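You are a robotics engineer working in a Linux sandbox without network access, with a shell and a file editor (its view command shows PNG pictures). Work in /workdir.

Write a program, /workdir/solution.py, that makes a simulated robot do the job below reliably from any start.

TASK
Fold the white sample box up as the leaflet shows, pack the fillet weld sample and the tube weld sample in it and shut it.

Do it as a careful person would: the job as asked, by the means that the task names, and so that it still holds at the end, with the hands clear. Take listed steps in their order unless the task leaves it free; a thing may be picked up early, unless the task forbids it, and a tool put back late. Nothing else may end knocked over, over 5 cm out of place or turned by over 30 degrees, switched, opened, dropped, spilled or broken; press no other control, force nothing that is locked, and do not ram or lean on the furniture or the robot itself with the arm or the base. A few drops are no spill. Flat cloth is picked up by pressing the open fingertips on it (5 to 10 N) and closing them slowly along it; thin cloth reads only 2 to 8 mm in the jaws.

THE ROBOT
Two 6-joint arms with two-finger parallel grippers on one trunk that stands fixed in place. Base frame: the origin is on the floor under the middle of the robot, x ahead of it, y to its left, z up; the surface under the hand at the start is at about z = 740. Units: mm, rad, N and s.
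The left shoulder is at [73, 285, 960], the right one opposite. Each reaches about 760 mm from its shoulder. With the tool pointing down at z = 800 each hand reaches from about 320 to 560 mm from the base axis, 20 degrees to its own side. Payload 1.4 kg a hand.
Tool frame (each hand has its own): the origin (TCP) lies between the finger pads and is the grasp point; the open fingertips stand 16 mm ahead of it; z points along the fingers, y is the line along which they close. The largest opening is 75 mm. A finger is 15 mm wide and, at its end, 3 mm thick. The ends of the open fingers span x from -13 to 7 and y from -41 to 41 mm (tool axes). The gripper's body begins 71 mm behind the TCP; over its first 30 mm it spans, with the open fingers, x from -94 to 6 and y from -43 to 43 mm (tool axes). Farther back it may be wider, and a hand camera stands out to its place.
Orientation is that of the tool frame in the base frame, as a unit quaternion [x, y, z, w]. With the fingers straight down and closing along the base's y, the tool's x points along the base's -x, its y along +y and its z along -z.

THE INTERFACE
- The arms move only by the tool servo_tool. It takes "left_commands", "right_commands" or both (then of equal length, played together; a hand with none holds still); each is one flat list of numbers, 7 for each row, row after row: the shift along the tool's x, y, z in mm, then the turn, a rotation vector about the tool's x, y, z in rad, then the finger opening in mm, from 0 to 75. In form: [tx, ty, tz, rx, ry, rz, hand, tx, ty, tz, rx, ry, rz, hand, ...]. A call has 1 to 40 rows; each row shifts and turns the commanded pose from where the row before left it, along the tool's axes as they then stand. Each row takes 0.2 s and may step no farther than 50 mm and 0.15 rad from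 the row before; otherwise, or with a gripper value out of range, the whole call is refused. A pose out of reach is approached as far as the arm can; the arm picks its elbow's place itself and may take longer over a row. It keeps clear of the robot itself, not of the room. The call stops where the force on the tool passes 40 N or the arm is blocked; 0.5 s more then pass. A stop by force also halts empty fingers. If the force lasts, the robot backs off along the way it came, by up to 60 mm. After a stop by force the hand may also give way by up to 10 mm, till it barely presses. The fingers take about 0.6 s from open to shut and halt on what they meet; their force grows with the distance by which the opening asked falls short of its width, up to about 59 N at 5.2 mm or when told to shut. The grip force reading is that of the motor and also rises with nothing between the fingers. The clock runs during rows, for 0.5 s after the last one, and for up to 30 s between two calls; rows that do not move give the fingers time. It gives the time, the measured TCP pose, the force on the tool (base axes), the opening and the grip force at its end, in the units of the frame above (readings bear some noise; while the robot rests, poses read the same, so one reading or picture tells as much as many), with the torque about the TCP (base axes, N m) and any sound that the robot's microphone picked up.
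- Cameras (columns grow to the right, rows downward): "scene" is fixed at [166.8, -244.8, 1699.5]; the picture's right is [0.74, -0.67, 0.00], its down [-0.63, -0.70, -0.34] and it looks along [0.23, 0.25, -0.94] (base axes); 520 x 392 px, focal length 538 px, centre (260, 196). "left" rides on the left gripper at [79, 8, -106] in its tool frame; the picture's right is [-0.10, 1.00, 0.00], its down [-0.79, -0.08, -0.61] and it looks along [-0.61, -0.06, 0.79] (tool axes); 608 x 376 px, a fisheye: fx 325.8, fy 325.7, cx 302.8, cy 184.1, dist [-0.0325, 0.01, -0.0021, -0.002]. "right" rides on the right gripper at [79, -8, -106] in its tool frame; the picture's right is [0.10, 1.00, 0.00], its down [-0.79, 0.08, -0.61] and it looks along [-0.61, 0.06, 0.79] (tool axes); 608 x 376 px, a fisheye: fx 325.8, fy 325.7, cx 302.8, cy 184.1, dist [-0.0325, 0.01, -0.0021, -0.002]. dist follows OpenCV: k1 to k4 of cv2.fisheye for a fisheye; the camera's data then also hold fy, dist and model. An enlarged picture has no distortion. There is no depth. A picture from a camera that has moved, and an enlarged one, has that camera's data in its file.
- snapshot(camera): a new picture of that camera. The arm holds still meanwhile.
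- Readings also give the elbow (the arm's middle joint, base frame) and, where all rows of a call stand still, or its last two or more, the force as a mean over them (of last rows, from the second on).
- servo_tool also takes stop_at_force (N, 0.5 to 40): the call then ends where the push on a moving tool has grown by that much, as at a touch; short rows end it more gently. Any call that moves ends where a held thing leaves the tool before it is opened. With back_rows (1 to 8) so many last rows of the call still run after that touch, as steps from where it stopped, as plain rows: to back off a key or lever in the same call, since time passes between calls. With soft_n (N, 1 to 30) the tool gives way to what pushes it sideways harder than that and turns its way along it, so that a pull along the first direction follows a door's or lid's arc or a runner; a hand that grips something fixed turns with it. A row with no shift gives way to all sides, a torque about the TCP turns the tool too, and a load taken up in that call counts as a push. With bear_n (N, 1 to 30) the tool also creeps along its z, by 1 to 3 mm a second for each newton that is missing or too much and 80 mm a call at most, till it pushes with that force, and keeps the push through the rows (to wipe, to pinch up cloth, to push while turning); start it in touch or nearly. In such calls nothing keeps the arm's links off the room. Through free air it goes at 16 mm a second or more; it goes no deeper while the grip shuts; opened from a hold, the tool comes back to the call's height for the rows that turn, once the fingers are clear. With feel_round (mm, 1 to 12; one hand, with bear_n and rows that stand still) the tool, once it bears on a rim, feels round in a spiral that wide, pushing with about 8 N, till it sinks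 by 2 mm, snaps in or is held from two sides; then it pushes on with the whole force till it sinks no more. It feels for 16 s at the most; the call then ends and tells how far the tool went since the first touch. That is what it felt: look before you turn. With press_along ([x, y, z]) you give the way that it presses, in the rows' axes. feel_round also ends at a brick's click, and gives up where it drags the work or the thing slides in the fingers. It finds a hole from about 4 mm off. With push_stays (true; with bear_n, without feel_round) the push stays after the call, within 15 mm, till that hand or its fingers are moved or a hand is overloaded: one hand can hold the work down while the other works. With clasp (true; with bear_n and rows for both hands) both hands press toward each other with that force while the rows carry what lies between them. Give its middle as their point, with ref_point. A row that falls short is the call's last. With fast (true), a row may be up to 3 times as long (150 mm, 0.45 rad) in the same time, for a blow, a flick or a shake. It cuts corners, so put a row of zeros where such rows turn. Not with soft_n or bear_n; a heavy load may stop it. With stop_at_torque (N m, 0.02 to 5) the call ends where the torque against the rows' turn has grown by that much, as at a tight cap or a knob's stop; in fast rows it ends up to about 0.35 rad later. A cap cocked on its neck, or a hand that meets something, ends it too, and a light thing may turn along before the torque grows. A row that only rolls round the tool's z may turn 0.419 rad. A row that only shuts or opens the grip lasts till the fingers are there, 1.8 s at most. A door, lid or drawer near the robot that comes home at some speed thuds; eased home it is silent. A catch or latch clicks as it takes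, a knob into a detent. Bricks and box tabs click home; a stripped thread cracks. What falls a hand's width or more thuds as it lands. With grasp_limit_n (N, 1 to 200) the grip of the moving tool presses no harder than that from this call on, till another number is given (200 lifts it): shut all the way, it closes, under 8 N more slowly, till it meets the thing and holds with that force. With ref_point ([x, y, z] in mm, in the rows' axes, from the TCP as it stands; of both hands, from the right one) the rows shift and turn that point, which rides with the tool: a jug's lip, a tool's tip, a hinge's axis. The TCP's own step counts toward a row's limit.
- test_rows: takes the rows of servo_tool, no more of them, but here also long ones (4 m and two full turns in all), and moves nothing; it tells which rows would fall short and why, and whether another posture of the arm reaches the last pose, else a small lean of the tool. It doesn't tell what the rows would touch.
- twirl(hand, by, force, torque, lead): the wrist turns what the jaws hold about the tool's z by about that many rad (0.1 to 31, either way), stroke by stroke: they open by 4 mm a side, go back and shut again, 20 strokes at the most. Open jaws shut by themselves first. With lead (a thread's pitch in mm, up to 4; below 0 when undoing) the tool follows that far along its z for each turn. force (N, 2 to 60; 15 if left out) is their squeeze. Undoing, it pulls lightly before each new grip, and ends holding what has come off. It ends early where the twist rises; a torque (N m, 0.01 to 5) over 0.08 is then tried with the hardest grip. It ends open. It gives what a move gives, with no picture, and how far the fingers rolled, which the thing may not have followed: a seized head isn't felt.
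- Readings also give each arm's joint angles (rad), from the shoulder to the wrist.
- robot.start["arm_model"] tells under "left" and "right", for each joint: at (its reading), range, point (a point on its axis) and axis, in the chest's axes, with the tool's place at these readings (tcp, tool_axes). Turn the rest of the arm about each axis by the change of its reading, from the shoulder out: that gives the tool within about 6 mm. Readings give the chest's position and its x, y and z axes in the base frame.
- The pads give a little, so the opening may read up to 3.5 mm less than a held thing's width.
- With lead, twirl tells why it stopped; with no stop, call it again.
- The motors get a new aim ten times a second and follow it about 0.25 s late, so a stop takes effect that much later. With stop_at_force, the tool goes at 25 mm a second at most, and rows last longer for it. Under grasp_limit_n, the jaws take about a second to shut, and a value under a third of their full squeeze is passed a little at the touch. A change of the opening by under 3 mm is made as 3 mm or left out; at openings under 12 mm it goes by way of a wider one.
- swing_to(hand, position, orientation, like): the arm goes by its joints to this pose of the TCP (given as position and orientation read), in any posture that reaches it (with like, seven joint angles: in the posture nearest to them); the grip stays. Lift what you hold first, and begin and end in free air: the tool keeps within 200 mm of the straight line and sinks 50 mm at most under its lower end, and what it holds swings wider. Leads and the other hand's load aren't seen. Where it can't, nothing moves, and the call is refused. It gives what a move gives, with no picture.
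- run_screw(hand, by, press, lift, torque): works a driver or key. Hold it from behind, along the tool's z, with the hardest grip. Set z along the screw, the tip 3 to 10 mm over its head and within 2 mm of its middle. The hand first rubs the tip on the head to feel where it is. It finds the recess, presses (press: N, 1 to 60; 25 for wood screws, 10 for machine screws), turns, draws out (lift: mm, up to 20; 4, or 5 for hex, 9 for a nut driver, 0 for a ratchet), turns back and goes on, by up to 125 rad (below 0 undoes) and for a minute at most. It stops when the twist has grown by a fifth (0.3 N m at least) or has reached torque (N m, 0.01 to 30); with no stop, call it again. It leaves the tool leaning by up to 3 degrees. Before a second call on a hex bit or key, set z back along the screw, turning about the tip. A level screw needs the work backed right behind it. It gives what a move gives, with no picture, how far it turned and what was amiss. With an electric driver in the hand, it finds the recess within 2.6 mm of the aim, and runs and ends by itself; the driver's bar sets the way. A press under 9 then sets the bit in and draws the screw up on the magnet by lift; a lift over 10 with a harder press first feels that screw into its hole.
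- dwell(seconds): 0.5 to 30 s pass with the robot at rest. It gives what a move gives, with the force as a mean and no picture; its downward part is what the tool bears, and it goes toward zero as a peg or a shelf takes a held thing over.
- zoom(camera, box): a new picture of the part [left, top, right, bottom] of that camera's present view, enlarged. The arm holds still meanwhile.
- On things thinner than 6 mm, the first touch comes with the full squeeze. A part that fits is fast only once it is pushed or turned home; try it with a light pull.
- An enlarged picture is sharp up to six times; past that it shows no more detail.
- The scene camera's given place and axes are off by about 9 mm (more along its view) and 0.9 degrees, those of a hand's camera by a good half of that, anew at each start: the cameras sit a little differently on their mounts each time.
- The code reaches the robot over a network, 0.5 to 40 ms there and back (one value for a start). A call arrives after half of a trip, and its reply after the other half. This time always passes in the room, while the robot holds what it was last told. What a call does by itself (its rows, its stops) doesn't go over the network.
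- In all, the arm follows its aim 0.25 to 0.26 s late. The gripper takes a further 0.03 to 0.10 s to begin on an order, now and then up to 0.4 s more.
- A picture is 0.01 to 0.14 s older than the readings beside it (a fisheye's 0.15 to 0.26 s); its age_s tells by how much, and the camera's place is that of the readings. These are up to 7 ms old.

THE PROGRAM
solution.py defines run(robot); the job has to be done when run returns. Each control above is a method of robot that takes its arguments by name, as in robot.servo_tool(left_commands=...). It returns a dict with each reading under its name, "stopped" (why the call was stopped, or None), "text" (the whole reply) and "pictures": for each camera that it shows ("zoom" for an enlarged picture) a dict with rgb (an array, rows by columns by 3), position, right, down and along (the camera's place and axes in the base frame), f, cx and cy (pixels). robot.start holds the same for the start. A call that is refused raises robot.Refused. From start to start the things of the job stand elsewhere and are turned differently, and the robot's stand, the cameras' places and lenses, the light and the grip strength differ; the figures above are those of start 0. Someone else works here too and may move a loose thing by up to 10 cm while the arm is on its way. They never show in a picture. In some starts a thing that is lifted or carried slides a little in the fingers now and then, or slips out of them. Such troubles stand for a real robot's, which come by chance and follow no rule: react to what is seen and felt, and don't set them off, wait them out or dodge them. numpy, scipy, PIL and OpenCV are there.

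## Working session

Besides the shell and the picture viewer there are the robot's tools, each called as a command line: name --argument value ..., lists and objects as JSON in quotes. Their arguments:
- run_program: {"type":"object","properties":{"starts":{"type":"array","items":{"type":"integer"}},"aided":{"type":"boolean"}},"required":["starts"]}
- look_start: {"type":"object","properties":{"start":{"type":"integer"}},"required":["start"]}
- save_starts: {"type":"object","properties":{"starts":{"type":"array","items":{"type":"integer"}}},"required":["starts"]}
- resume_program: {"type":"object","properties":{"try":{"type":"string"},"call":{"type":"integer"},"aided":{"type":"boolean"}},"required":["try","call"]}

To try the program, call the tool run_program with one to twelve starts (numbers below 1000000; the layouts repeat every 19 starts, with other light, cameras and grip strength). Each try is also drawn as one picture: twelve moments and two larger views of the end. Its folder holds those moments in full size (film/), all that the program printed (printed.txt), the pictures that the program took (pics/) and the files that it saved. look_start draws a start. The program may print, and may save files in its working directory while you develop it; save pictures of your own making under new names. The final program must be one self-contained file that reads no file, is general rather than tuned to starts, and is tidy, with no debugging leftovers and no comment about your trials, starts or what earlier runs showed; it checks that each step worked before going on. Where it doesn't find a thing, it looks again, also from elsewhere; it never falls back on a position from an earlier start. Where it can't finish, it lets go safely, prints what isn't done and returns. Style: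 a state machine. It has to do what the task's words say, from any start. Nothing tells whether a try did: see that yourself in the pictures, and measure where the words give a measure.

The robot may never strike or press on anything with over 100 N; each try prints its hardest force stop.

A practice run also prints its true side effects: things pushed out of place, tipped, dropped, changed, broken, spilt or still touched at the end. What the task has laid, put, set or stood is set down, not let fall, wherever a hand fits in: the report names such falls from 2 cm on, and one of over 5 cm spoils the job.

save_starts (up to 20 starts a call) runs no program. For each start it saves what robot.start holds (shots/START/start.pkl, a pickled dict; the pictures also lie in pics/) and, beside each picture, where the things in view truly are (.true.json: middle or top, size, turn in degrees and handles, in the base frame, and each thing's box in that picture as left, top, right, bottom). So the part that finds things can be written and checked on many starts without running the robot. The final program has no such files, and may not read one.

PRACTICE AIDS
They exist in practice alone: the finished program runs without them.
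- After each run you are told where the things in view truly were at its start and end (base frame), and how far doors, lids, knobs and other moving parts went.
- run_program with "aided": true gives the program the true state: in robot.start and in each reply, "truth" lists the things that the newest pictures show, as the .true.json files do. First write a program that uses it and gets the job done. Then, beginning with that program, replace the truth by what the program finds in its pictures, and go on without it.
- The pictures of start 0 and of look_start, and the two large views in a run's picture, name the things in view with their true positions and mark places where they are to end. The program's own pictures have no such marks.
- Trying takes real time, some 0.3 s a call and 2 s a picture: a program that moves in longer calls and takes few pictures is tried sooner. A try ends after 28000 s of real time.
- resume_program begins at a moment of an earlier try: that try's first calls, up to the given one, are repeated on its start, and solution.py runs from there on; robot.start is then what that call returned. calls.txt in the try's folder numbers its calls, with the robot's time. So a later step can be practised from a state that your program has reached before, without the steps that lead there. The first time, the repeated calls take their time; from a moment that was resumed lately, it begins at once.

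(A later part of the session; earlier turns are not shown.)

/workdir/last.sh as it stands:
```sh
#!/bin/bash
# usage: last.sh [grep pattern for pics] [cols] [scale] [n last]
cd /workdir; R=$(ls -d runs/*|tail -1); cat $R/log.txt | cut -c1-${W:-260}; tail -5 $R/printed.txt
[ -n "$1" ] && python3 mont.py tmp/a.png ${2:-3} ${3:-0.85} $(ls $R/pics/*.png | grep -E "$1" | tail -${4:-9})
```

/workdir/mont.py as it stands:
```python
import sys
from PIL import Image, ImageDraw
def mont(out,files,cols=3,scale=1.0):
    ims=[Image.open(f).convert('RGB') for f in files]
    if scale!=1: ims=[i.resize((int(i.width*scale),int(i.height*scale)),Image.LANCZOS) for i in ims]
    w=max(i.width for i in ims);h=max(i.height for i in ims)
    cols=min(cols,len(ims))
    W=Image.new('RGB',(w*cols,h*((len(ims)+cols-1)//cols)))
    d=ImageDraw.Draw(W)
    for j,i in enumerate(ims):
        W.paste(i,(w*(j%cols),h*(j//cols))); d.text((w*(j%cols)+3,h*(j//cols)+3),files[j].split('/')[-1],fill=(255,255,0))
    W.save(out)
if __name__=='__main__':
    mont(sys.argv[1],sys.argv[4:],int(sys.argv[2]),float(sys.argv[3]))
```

```bash
cd /workdir; ./last.sh "zoom|left" | tail -n +9
```

```text
  look right  share 0.91 seen 353 moved [ 1.2 -1.2  1.6]
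hold right tip [ -9.4 -47.7   4.2] miss [-0.5  2.6 -1.3] felt [ -0.2   1.  -13.1] F [ -2.    1.1 -13.3]  |  box=[273.0, 34.0, 741.0] 1.0 tilt 0
  reach  left [ 34.  57.  67.  68.  85. -44.] slack 55 
  look left  share 0.90 seen 272 moved [ 1.2 -3.6 -0.5]
hover left tip [103.4  80.5  71.7] miss [0. 0. 0.] felt [0. 0. 0.] F [-4.1  2.6  0.7]  |  box=[273.0, 34.0, 741.0] 1.0 tilt 0
(142, 50, 1) left tip [141.5  53.    9. ] miss [ 0.6 -2.8 -7.9] felt [-0.  -0.2  0.4] F [ 3.9 -1.9  0. ]  |  box=[273.0, 34.0, 741.0] 1.0 tilt 0
(142, 50, 1) left tip [143.4  51.9   3.3] miss [-1.2 -1.9 -2.1] felt [-0.1 -0.2 -0.2] F [ 0.8 -1.1 -0.7]  |  box=[273.0, 34.0, 741.0] 1.0 tilt 0
(135, 50, 1) left tip [141.7  51.2   3.4] miss [-6.2 -1.2 -1.6] felt [-0.6 -0.1 -0.6] F [-5.8  2.5  1. ]  |  box=[273.0, 34.0, 741.0] 1.0 tilt 0
(135, 50, 1) left tip [132.4  52.2   3.9] miss [ 2.5 -2.  -3.1] felt [-1.4  0.1 -0.6] F [-2.2  1.3  0.2]  |  box=[272.0, 34.0, 742.0] 1.0 tilt 0
(135, 50, 1) left tip [115.8  54.8   5.6] miss [17.8 -3.9 -6.7] felt [-1.5  0.3 -1.2] F [-1.5  1.3  0.3]  |  box=[260.0, 33.0, 741.0] 5.0 tilt 0
a=5 left tip [107.3  59.7   8.4] miss [23.9 -8.2 -6.4] felt [-0.1 -0.3  0.7] F [-3.1  2.1  1.7]  |  box=[260.0, 33.0, 742.0] 5.0 tilt 0
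a=10 left tip [106.3  58.1  14.5] miss [23.  -6.6 -7.7] felt [-0.1 -0.1 -0.2] F [-5.   2.   2.3]  |  box=[260.0, 33.0, 742.0] 5.0 tilt 0
a=15 left tip [105.9  56.8  18.5] miss [21.  -5.5 -7.1] felt [ 0.1  0.1 -0.7] F [-1.9  1.1  0.9]  |  box=[260.0, 33.0, 742.0] 5.0 tilt 0
a=20 left tip [104.7  57.   23.4] miss [19.5 -5.9 -7.8] felt [ 0.3  0.1 -0.6] F [-4.8  2.7  2. ]  |  box=[260.0, 33.0, 742.0] 5.0 tilt 0
a=30 left tip [103.6  55.7  29.8] miss [14.6 -4.9 -6.9] felt [ 0.4  0.2 -0.2] F [-3.1  2.2  1.2]  |  box=[260.0, 33.0, 741.0] 5.0 tilt 0
a=45 left tip [103.8  53.5  37.2] miss [ 4.3 -3.  -5.8] felt [-0.3  0.1  0. ] F [-4.8  1.7  1.6]  |  box=[260.0, 33.0, 741.0] 5.0 tilt 0
a=60 left tip [102.   51.   44.8] miss [-2.6 -0.8 -5.4] felt [-0.4  0.1 -0.4] F [-3.1  1.3  0.3]  |  box=[260.0, 33.0, 741.0] 5.0 tilt 0
a=75 left tip [99.6 51.3 47.2] miss [-10.8  -1.3  -3.1] felt [-0.8  0.  -2.1] F [-2.9  0.5  0.4]  |  box=[260.0, 33.0, 741.0] 5.0 tilt 0
a=90 left tip [99.6 51.3 47.2] miss [-22.2  -1.5  -1.5] felt [-1.2  0.  -5.6] F [-3.   1.1  1.3]  |  box=[260.0, 33.0, 742.0] 5.0 tilt 0
back left tip [145.4  52.5  48.5] miss [-19.6  -2.5  -2.9] felt [-0.8 -0.1 -6.3] F [ 3.5 -1.7 -0.6]  |  box=[259.0, 33.0, 741.0] 5.0 tilt 0
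off left tip [142.3  73.6  81.2] miss [-16.8  -3.5  -1. ] felt [-0.4 -0.1 -5.5] F [-2.4  1.5  0. ]  |  box=[259.0, 33.0, 741.0] 5.0 tilt 0
later left tip [142.5  74.1  81.6] miss [-16.9  -3.9  -1.4] felt [-0.5 -0.2 -5.5] F [-2.2  0.8  0.2]  |  box=[259.0, 33.0, 741.0] 5.0 tilt 0
```

View /workdir/tmp/a.png

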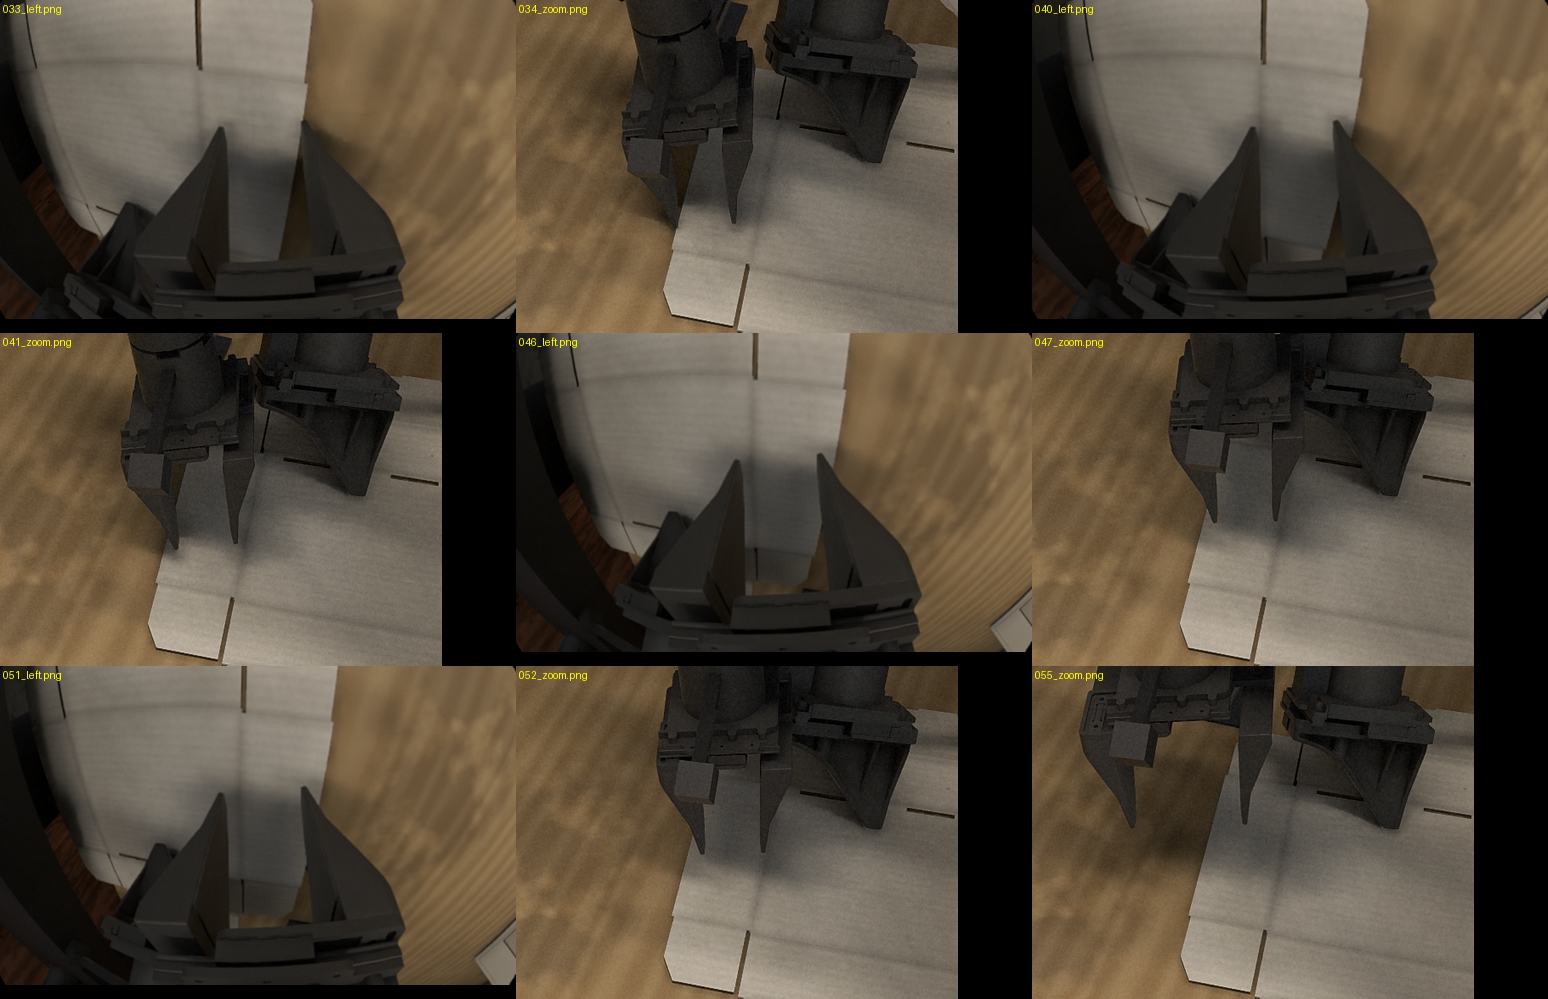

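```bash
cd /workdir && ls && wc -l src/* exp*.py
```

```text
exp1.py
exp2.py
exp3.py
geo.py
last.sh
mk.sh
mont.py
pics
rect.py
rect2.py
runs
shots
solution.py
src
start0
t1.py
t2.py
t3.py
t4.py
t5.py
t6.py
tmp
viz.py
   99 src/a_base.py
  152 src/b_rig.py
   88 src/c_model.py
  179 src/d_fit.py
   76 src/dev.py
  228 src/e_world.py
   21 exp1.py
   21 exp2.py
   24 exp3.py
  888 total
```

```bash
cd /workdir && cat src/a_base.py src/b_rig.py
```

```text
import math
import numpy as np
import cv2
from scipy.spatial.transform import Rotation

UP = np.array([0.0, 0.0, 1.0])


def unit(v):
    v = np.asarray(v, float)
    return v / np.linalg.norm(v)


def rot(vec):
    return cv2.Rodrigues(np.asarray(vec, float))[0]


def rotvec(R):
    return Rotation.from_matrix(R).as_rotvec()


def pose(R=None, p=(0, 0, 0)):
    T = np.eye(4)
    if R is not None:
        T[:3, :3] = R
    T[:3, 3] = p
    return T


def inv(T):
    return pose(T[:3, :3].T, -T[:3, :3].T @ T[:3, 3])


def apply(T, P):
    return np.asarray(P, float) @ T[:3, :3].T + T[:3, 3]


def aim(along, closing):
    """Tool orientation with the fingers along one direction, closing along the other."""
    z = unit(along)
    y = unit(np.asarray(closing, float) - z * np.dot(closing, z))
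    return np.column_stack([np.cross(y, z), y, z])


def blend(A, B, s):
    turn = rotvec(A[:3, :3].T @ B[:3, :3])
    return pose(A[:3, :3] @ rot(s * turn), A[:3, 3] + s * (B[:3, 3] - A[:3, 3]))


def wrap(a):
    return (a + math.pi) % (2 * math.pi) - math.pi


SIDE = {'left': 1.0, 'right': -1.0}
JOINT_LOW = np.array([-2.583, -1.536, 0.035, -1.536, 0.035, -2.059])
JOINT_HIGH = np.array([3.019, 2.059, 3.054, 1.536, 3.107, 2.059])
UPPER_ARM, FOREARM, FOREARM_BEND, WRIST, HAND, CRANK = 264.0, 252.25, 0.2402, 74.0, 166.35, 44.1


def joints_for(hand, T):
    """The six joint angles for a tool pose, and how many mm of stretch the arm has left."""
    z = T[:3, 2]
    wrist = T[:3, 3] - HAND * z - CRANK * T[:3, 0] - np.array([60.0, 300.0 * SIDE[hand], 960.0])
    azimuth = math.atan2(wrist[1], wrist[0])
    out = np.array([math.cos(azimuth), math.sin(azimuth), 0.0])
    across = np.array([-out[1], out[0], 0.0])
    pitch = math.atan2(z @ out, z[2]) % (2 * math.pi)
    r = math.hypot(wrist[0], wrist[1]) - 20.0 - WRIST * math.sin(pitch)
    h = wrist[2] - WRIST * math.cos(pitch)
    d = math.hypot(r, h)
    bend = math.acos(np.clip((d * d - UPPER_ARM ** 2 - FOREARM ** 2) / (2 * UPPER_ARM * FOREARM), -1, 1))
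    shoulder = math.atan2(r, h) - math.atan2(FOREARM * math.sin(bend), UPPER_ARM + FOREARM * math.cos(bend))
    elbow = bend + FOREARM_BEND
    x0 = out * math.cos(pitch) - UP * math.sin(pitch)
    roll = math.atan2(T[:3, 0] @ np.cross(z, x0), T[:3, 0] @ x0)
    s = SIDE[hand]
    q = np.array([-s * azimuth, shoulder, elbow, pitch - shoulder - elbow,
                  math.pi / 2 + s * math.asin(np.clip(z @ across, -1, 1)), -s * roll])
    return q, UPPER_ARM + FOREARM - d


def joint_axes(hand, q):
    """Points on the six joint axes and their directions, in the base frame."""
    s = SIDE[hand]
    out = np.array([math.cos(q[0]), -s * math.sin(q[0]), 0.0])
    across = np.cross(UP, out)

    def leaning(angle):
        return out * math.sin(angle) + UP * math.cos(angle)

    root = np.array([60.0, 300.0 * s, 960.0])
    shoulder = root + 20.0 * out
    elbow = shoulder + UPPER_ARM * leaning(q[1])
    wrist = elbow + FOREARM * leaning(q[1] + q[2] - FOREARM_BEND)
    link = leaning(q[1] + q[2] + q[3])
    knuckle = wrist + WRIST * link
    tool = link * math.sin(q[4]) - s * across * math.cos(q[4])
    return (np.array([root, shoulder, elbow, wrist, knuckle, knuckle]),
            np.array([UP, across, across, across, np.cross(across, link), tool]))


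HANDS = ('left', 'right')
# How far each joint comes to rest behind its command, going down and going up.
LAG_LOW = np.radians([-0.22, -0.75, -0.75, -0.15, -0.25, -0.45])
LAG_HIGH = np.radians([0.22, 0.75, 0.30, 0.45, 0.25, 0.45])
LAG_GAIN = 4.0
STIFFNESS = np.array([80.0, 80.0, 80.0, 10.0, 10.0, 10.0]) * 1000  # N mm / rad
TIP = np.array([-1.5, 0.0, 16.5])
NO_PUSH = np.zeros(3)


class Trouble(Exception):
    """A step cannot be done as planned."""


class Way:
    """One stop on a hand's way: tool pose, finger opening, and the force that the fingertips are to put on the world."""

    def __init__(self, T, opening=None, push=NO_PUSH):
        self.T, self.opening, self.push = T, opening, np.asarray(push, float)


def turned_about(point, vec):
    R = rot(vec)
    return pose(R, point - R @ point)


def jogged(hand, T, dq):
    """The tool's pose after the joints have turned by dq from where they stand for T."""
    M = np.eye(4)
    for point, axis, angle in zip(*joint_axes(hand, joints_for(hand, T)[0]), dq * joint_signs(hand)):
        M = M @ turned_about(point, axis * angle)
    return M @ T


def joint_signs(hand):
    return np.array([-SIDE[hand], 1, 1, 1, -SIDE[hand], -SIDE[hand]])


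def tip_jacobian(hand, T):
    points, axes = joint_axes(hand, joints_for(hand, T)[0])
    return np.cross(axes * joint_signs(hand)[:, None], apply(T, TIP) - points)


def spare_reach(hand, T):
    """How far the pose is from the arm's limits, in mm of stretch or, for a joint, in half degrees."""
    q, stretch = joints_for(hand, T)
    return min(stretch, 2 * np.degrees(np.minimum(q - JOINT_LOW, JOINT_HIGH - q)).min())


class Rig:
    """The two arms, driven by absolute poses in terms of their readings, with the joints' friction led."""

    def __init__(self, robot):
        self.robot = robot
        self.at, self.force, self.torque, self.width, self.squeeze, self.joints = {}, {}, {}, {}, {}, {}
        self.read(robot.start)
        self.goal = {h: self.at[h].copy() for h in HANDS}
        self.cmd = {h: self.at[h].copy() for h in HANDS}
        self.lead = {h: np.zeros(6) for h in HANDS}
        self.trim = {h: np.zeros(6) for h in HANDS}
        self.push = {h: NO_PUSH for h in HANDS}
        self.opening = {h: float(self.width[h]) for h in HANDS}

    def read(self, reply):
        self.reply = reply
        for h in HANDS:
            if h + '_position' in reply:
                self.at[h] = pose(Rotation.from_quat(reply[h + '_orientation']).as_matrix(), reply[h + '_position'])
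                self.force[h] = np.array(reply[h + '_force'], float)
                self.torque[h] = np.array(reply[h + '_torque'], float)
                self.width[h] = reply[h + '_width']
                self.squeeze[h] = reply[h + '_gripper_force']
                self.joints[h] = np.delete(reply[h + '_joint angles'], 2)

    def row(self, hand, way):
        change = wrap(joints_for(hand, way.T)[0] - joints_for(hand, self.goal[hand])[0])
        self.lead[hand] = np.clip(self.lead[hand] + LAG_GAIN * change, LAG_LOW, LAG_HIGH)
        self.trim[hand] = self.trim[hand] * math.exp(-np.abs(change).max() / 0.5)
        load = tip_jacobian(hand, way.T) @ way.push / STIFFNESS
        step = inv(self.cmd[hand]) @ jogged(hand, way.T, self.lead[hand] + self.trim[hand] + load)
        shift, turn = step[:3, 3], rotvec(step[:3, :3])
        shift = shift * min(1.0, 49.5 / max(np.linalg.norm(shift), 1e-9))
        turn = turn * min(1.0, 0.149 / max(np.linalg.norm(turn), 1e-9))
        self.cmd[hand] = self.cmd[hand] @ pose(rot(turn), shift)
        self.goal[hand], self.opening[hand], self.push[hand] = way.T.copy(), way.opening, way.push
        return [float(v) for v in (*shift, *turn, min(75.0, max(0.0, way.opening)))]

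    def play(self, tracks, rest=1, **options):
        """Plays rows given as {hand: [Way, ...]}; returns why it stopped, or None."""
        for h, track in tracks.items():
            if min(spare_reach(h, way.T) for way in track) < 2:
                raise Trouble(f'the {h} hand cannot reach')
        count = max(len(t) for t in tracks.values()) + rest
        for first in range(0, count, 40):
            span = range(first, min(first + 40, count))
            commands = {h + '_commands': [v for i in span for v in self.row(h, track[min(i, len(track) - 1)])]
                        for h, track in tracks.items()}
            self.read(self.robot.servo_tool(**commands, **options))
            if self.reply['stopped']:
                for h in tracks:
                    self.goal[h], self.cmd[h] = self.at[h].copy(), self.at[h].copy()
                    self.lead[h], self.trim[h], self.push[h] = np.zeros(6), np.zeros(6), NO_PUSH
                return self.reply['stopped']
        return None

    def track(self, hand, goals, step=30.0, turn=0.11, opening=None):
        """Rows from the last goal through these, each a pose or a Way."""
        rows = []
        last = Way(self.goal[hand], self.opening[hand] if opening is None else opening, self.push[hand])
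        for goal in goals:
            way = goal if isinstance(goal, Way) else Way(goal)
            way = Way(way.T, last.opening if way.opening is None else way.opening, way.push)
            shift = np.linalg.norm(way.T[:3, 3] - last.T[:3, 3])
            angle = np.linalg.norm(rotvec(last.T[:3, :3].T @ way.T[:3, :3]))
            n = max(1, math.ceil(shift / step), math.ceil(angle / turn), math.ceil(np.linalg.norm(way.push - last.push) / 3))
            rows += [Way(blend(last.T, way.T, s), way.opening, last.push + s * (way.push - last.push))
                     for s in np.arange(1, n + 1) / n]
            last = way
        return rows

    def move(self, hand, *goals, step=30.0, turn=0.11, opening=None, rest=1, **options):
        return self.play({hand: self.track(hand, goals, step, turn, opening)}, rest, **options)

    def felt(self, hand):
        """The force that the fingertips put on the world, from how far the joints are held off their command."""
        off = wrap(joints_for(hand, self.cmd[hand])[0] - joints_for(hand, self.at[hand])[0]) - self.lead[hand]
        doubt = (LAG_HIGH - LAG_LOW) / 2
        return np.linalg.lstsq(tip_jacobian(hand, self.at[hand]) / (STIFFNESS * doubt)[:, None], off / doubt, rcond=None)[0]

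    def miss(self, hand):
        return self.goal[hand][:3, 3] - self.at[hand][:3, 3]

    def settle(self, hand, within=1.0, tries=3):
        """In free air, takes out what friction has left between the goal and the readings."""
        for _ in range(tries):
            if np.linalg.norm(self.miss(hand)) < within:
                break
            error = wrap(joints_for(hand, self.goal[hand])[0] - joints_for(hand, self.at[hand])[0])
            lead = np.clip(self.lead[hand] + LAG_GAIN * error, LAG_LOW, LAG_HIGH)
            self.trim[hand] = self.trim[hand] + 0.8 * error * (np.abs(lead - self.lead[hand]) < np.abs(error))
            self.lead[hand] = lead
            self.move(hand, self.goal[hand])

    def snap(self, camera):
        self.reply = self.robot.snapshot(camera=camera)
        return self.reply['pictures'][camera]

    def zoom(self, camera, box):
        self.reply = self.robot.zoom(camera=camera, box=[int(v) for v in box])
        return self.reply['pictures']['zoom']
```

```bash
cd /workdir && cat src/c_model.py src/d_fit.py
```

```text
TABLE = 740.0
CARD = 3.0


def mirrored(points):
    return [(-x, y) for x, y in points]


def flipped(points):
    return [(x, -y) for x, y in points]


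def whole(half):
    return half + mirrored(half)[::-1]


SIDE_SHAPE = [(76.5, -78.2), (135.0, -78.2), (135.0, 78.2), (76.5, 78.2)]
EAR_SHAPE = [(79.7, 78.2), (132.7, 78.2), (132.7, 118.0), (122.5, 137.4), (79.7, 137.4)]
WING_SHAPE = [(72.0, 145.2), (82.0, 147.2), (92.0, 153.7), (102.0, 165.0), (112.0, 180.0), (122.3, 200.0), (122.3, 266.0), (72.0, 285.5)]
# name: (parent, a point of the crease, its axis, the outline on the flat blank)
PANELS = {
    'base': (None, None, None, whole([(76.5, -81.5), (76.5, 81.5)])),
    'side+': ('base', (76.5, 0), (0, -1), SIDE_SHAPE),
    'side-': ('base', (-76.5, 0), (0, 1), mirrored(SIDE_SHAPE)),
    'back ear+': ('side+', (0, 78.2), (1, 0), EAR_SHAPE),
    'back ear-': ('side-', (0, 78.2), (1, 0), mirrored(EAR_SHAPE)),
    'front ear+': ('side+', (0, -78.2), (-1, 0), flipped(EAR_SHAPE)),
    'front ear-': ('side-', (0, -78.2), (-1, 0), flipped(mirrored(EAR_SHAPE))),
    'front': ('base', (0, -81.5), (-1, 0), whole([(78.0, -139.8), (78.0, -81.5)])),
    'top': ('front', (0, -139.8), (-1, 0), whole([(74.0, -146.5), (74.0, -139.8)])),
    'inner': ('top', (0, -146.5), (-1, 0), whole([(71.0, -202.0), (74.0, -146.5)])),
    'back': ('base', (0, 81.5), (1, 0), whole([(76.5, 81.5), (76.5, 139.8)])),
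    'lid': ('back', (0, 139.8), (1, 0), whole([(72.0, 139.8), (72.0, 293.0)])),
    'wing+': ('lid', (72.0, 0), (0, -1), WING_SHAPE),
    'wing-': ('lid', (-72.0, 0), (0, 1), mirrored(WING_SHAPE)),
    'flap': ('lid', (0, 293.0), (1, 0), whole([(67.0, 293.0), (55.5, 341.5)])),
}


def panel_poses(angles):
    """Where each panel of the flat blank (mid-plane at z = 0) lies in the box frame, for crease angles in degrees."""
    poses = {}
    for name, (parent, point, axis, _) in PANELS.items():
        if parent is None:
            poses[name] = pose(p=(0, 0, CARD / 2))
        else:
            R = rot(np.array([*axis, 0.0]) * math.radians(angles.get(name, 0.0)))
            p = np.array([*point, 0.0])
            poses[name] = poses[parent] @ pose(R, p - R @ p)
    return poses


class Camera:
    """A picture with its lens."""

    def __init__(self, picture):
        self.rgb = np.asarray(picture['rgb'])
        axes = np.column_stack([picture['right'], picture['down'], picture['along']])
        u, _, vt = np.linalg.svd(axes)
        self.T = pose(u @ vt, picture['position'])
        self.f = np.array([picture['f'], picture.get('fy', picture['f'])], float)
        self.centre = np.array([picture['cx'], picture['cy']], float) - 0.5
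        self.dist = np.asarray(picture['dist'], float) if picture.get('model') == 'fisheye' else None
        self.size = np.array(self.rgb.shape[1::-1])

    def pixels(self, P):
        """Pixels of points given in the camera's frame."""
        if self.dist is None:
            return self.centre + self.f * P[..., :2] / np.maximum(P[..., 2:], 1e-3)
        r = np.maximum(np.hypot(P[..., 0], P[..., 1]), 1e-9)
        t = np.minimum(np.arctan2(r, P[..., 2]), 1.4)
        k, s = self.dist, t * t
        return self.centre + self.f * P[..., :2] * (t * (1 + s * (k[0] + s * (k[1] + s * (k[2] + s * k[3])))) / r)[..., None]

    def rays(self, uv):
        """Unit rays, in the camera's frame, through pixels."""
        m = (np.asarray(uv, float) - self.centre) / self.f
        if self.dist is None:
            d = np.concatenate([m, np.ones_like(m[..., :1])], -1)
            return d / np.linalg.norm(d, axis=-1, keepdims=True)
        r = np.maximum(np.linalg.norm(m, axis=-1), 1e-9)
        t, k = r.copy(), self.dist
        for _ in range(8):
            s = t * t
            t = r / (1 + s * (k[0] + s * (k[1] + s * (k[2] + s * k[3]))))
        return np.concatenate([m * (np.sin(t) / r)[..., None], np.cos(t)[..., None]], -1)


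NAMES = list(PANELS)
CREASES = NAMES[1:]
SLOTS = [[(s * 24.0, -77.0), (s * 24.0, -72.4), (s * 60.8, -72.4), (s * 60.8, -77.0)][::s] for s in (1, -1)]
TABS = [(-59.0, -26.0), (26.0, 59.0)]


def anticlockwise(points):
    p = np.array(points, float)
    area = np.sum(p[:, 0] * np.roll(p[:, 1], -1) - p[:, 1] * np.roll(p[:, 0], -1))
    return p if area > 0 else p[::-1]


OUTLINES = [anticlockwise(PANELS[n][3]) for n in NAMES]


def depth_inside(outline, xy):
    """How far points lie inside a convex outline (below zero: outside)."""
    side = np.roll(outline, -1, 0) - outline
    normal = np.column_stack([-side[:, 1], side[:, 0]]) / np.linalg.norm(side, axis=1)[:, None]
    return (xy @ normal.T - np.sum(outline * normal, 1)).min(-1)


def edge_samples(spacing=3.0):
    """Points along the cut edges of the blank: panel, place and outward normal."""
    loops = list(enumerate(OUTLINES)) + [(0, anticlockwise(s)[::-1]) for s in SLOTS]
    panel, place, normal = [], [], []
    for k, loop in loops:
        for a, b in zip(loop, np.roll(loop, -1, 0)):
            length = np.linalg.norm(b - a)
            count = max(1, int(length / spacing))
            out = np.array([b[1] - a[1], a[0] - b[0]]) / length
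            for p in a + np.outer((np.arange(count) + 0.5) / count, b - a):
                if any(depth_inside(o, p + 0.6 * out) > 0 for j, o in enumerate(OUTLINES) if j != k):
                    continue
                if NAMES[k] == 'inner' and out[1] < -0.9 and any(lo < p[0] < hi for lo, hi in TABS):
                    p = p + 2.5 * out
                panel.append(k), place.append(p), normal.append(out)
    return np.array(panel), np.array(place), np.array(normal)


EDGE_PANEL, EDGE_PLACE, EDGE_NORMAL = edge_samples()


def moved_by(crease, name):
    while name is not None and name != crease:
        name = PANELS[name][0]
    return name == crease


MOVED = np.array([[moved_by(c, n) for n in NAMES] for c in CREASES])


def hidden_by_panels(eye, points, own, poses):
    hidden = np.zeros(len(points), bool)
    for k, T in enumerate(poses):
        back = inv(T)
        e, p = apply(back, eye), apply(back, points)
        crossing = (e[2] * p[:, 2] < 0) & (np.abs(p[:, 2]) > 0.3) & (own != k)
        if crossing.any():
            s = e[2] / (e[2] - p[crossing, 2])
            hit = e[:2] + s[:, None] * (p[crossing, :2] - e[:2])
            hidden[crossing] |= depth_inside(OUTLINES[k], hit) > -1.5
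    return hidden


def gripper_hulls(opening):
    """Convex pieces that cover the fingers and the body, in the tool frame."""
    pieces = []
    for s in (1, -1):
        rings = [(16, -13, 7, 3.5), (-8, -24, 7, 9), (-62, -75, 7, 33)]
        corners = [[(x, s * (opening / 2 + y), z) for x in (lo, hi) for y in (0, thick)] for z, lo, hi, thick in rings]
        pieces += [corners[0] + corners[1], corners[1] + corners[2]]
    reach = max(45, opening / 2 + 36)
    pieces.append([(x, y, z) for x in (-94, 7) for y in (-reach, reach) for z in (-64, -100)])
    return [np.array(p, float) for p in pieces]


def arm_hulls(hand, tool, opening):
    """Convex pieces that cover a whole arm, in the base frame."""
    cube = np.array([(x, y, z) for x in (-1, 1) for y in (-1, 1) for z in (-1, 1)], float)
    lens = np.array([85.0, 8.0 * SIDE[hand], -112.0])
    pieces = gripper_hulls(opening) + [cube * (40, 40, 50) + (-CRANK, 0, -140), cube * 18 + lens,
                                       np.vstack([cube * 7 + lens, cube * 7 + (-10, 0, -125)])]
    points = joint_axes(hand, joints_for(hand, tool)[0])[0]
    links = [np.vstack([points[i] + cube * r, points[i + 1] + cube * r]) for i, r in ((0, 50), (1, 42), (2, 38), (3, 45))]
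    return [apply(tool, p) for p in pieces] + links


def hull_mask(cam, hulls, margin):
    """Pixels covered by convex pieces given in the camera's frame."""
    mask = np.zeros(cam.size[::-1], np.uint8)
    for P in hulls:
        i, j = np.triu_indices(len(P), 1)
        dense = np.concatenate([P[i] + s * (P[j] - P[i]) for s in (0, 0.25, 0.5, 0.75, 1)])
        dense = dense[dense[:, 2] > 5]
        if len(dense) > 2:
            uv = np.clip(cam.pixels(dense), -4000, 4000)
            cv2.fillConvexPoly(mask, cv2.convexHull(np.round(uv).astype(np.int32)), 1)
    return cv2.dilate(mask, np.ones((2 * margin + 1,) * 2, np.uint8)) > 0


def sample(image, uv):
    uv = np.asarray(uv, np.float32)
    flat = uv.reshape(-1, 2)
    pad = -len(flat) % 256
    grid = np.concatenate([flat, np.zeros((pad, 2), np.float32)]).reshape(-1, 256, 2)
    out = cv2.remap(image, grid[..., 0], grid[..., 1], cv2.INTER_LINEAR, borderMode=cv2.BORDER_REPLICATE)
    return out.reshape(-1, *image.shape[2:])[:len(flat)].reshape(uv.shape[:-1] + image.shape[2:])


class View:
    """A picture made ready for fitting; read is the tool's pose by the readings, for a hand's camera."""

    def __init__(self, name, cam, read=None):
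        self.name, self.cam, self.read = name, cam, read
        smooth = cv2.GaussianBlur(cam.rgb.astype(np.float32), (0, 0), 0.8)
        self.white = np.log(smooth[..., 2] + 25.0)
        self.usable = np.zeros(cam.size[::-1], np.float32)
        self.usable[3:-3, 3:-3] = 1


def box_pose(x):
    return pose(rot([0, 0, x[2]]), [x[0], x[1], TABLE])


def project_edges(view, C, state):
    """The visible edge samples in a view: index, pixel, normal in the picture, and Jacobians along that normal."""
    B = box_pose(state)
    frames = panel_poses(dict(zip(CREASES, state[3:])))
    poses = np.array([B @ frames[n] for n in NAMES])
    eye = C[:3, 3]
    height = np.einsum('ki,ki->k', eye - poses[:, :3, 3], poses[:, :3, 2])
    M = poses[EDGE_PANEL]
    local = np.column_stack([EDGE_PLACE, CARD / 2 * np.sign(height)[EDGE_PANEL]])
    P = np.einsum('nij,nj->ni', M[:, :3, :3], local) + M[:, :3, 3]
    Q = (P - eye) @ C[:3, :3]
    uv = view.cam.pixels(Q)
    index = np.flatnonzero((Q[:, 2] > 10) & (sample(view.usable, uv) > 0.99))
    index = index[~hidden_by_panels(eye, P[index], EDGE_PANEL[index], poses)]
    P, Q, uv, M = P[index], Q[index], uv[index], M[index]
    D = np.stack([view.cam.pixels(Q + 0.1 * C[k, :3]) - uv for k in range(3)], -1) / 0.1
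    out = np.einsum('nij,nj->ni', M[:, :3, :2], EDGE_NORMAL[index])
    along = np.einsum('nij,nj->ni', D, np.cross(M[:, :3, 2], out))
    length = np.linalg.norm(along, axis=1)
    normal = np.column_stack([along[:, 1], -along[:, 0]]) / np.maximum(length, 1e-9)[:, None]
    normal *= np.sign(np.einsum('ni,nij,nj->n', normal, D, out))[:, None]
    g = np.einsum('ni,nij->nj', normal, D)
    J_view = -np.column_stack([g, np.cross(P - eye, g)])
    J_state = np.zeros((len(P), 3 + len(CREASES)))
    J_state[:, :2] = g[:, :2]
    J_state[:, 2] = np.cross(P - B[:3, 3], g)[:, 2]
    for c, name in enumerate(CREASES):
        _, point, axis, _ = PANELS[name]
        T = poses[c + 1]
        lever = np.cross(T[:3, :2] @ axis, P - apply(T, [*point, 0.0]))
        J_state[:, 3 + c] = np.sum(lever * g, 1) * MOVED[c, EDGE_PANEL[index]] * math.pi / 180
    return index, uv, normal, J_view, J_state, np.minimum(1.0, length)


def edge_profiles(view, uv, normal, reach):
    """The drop in whiteness across each edge sample, for every whole-pixel offset up to reach."""
    offsets = np.arange(-reach - 2, reach + 3)
    line = uv[:, None] + offsets[None, :, None] * normal[:, None]
    white, usable = sample(view.white, line), sample(view.usable, line) > 0.99
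    return (white[:, :-2] - white[:, 2:]) * usable[:, :-2] * usable[:, 2:]


def nearest_edges(view, uv, normal, reach):
    drop = edge_profiles(view, uv, normal, reach)
    offsets = np.arange(-reach, reach + 1)
    mid = drop[:, 1:-1]
    peak = (mid >= drop[:, :-2]) & (mid > drop[:, 2:]) & (mid > 0.06)
    merit = peak * np.minimum(mid, 0.2) * np.exp(-0.5 * (offsets / (0.7 * reach)) ** 2)
    best, n = merit.argmax(1), np.arange(len(uv))
    a, b, c = drop[n, best], drop[n, best + 1], drop[n, best + 2]
    shift = offsets[best] + 0.5 * (a - c) / np.minimum(a - 2 * b + c, -1e-6) * (merit[n, best] > 0)
    return shift, np.minimum(1.0, b / 0.15) * (merit[n, best] > 0)
```

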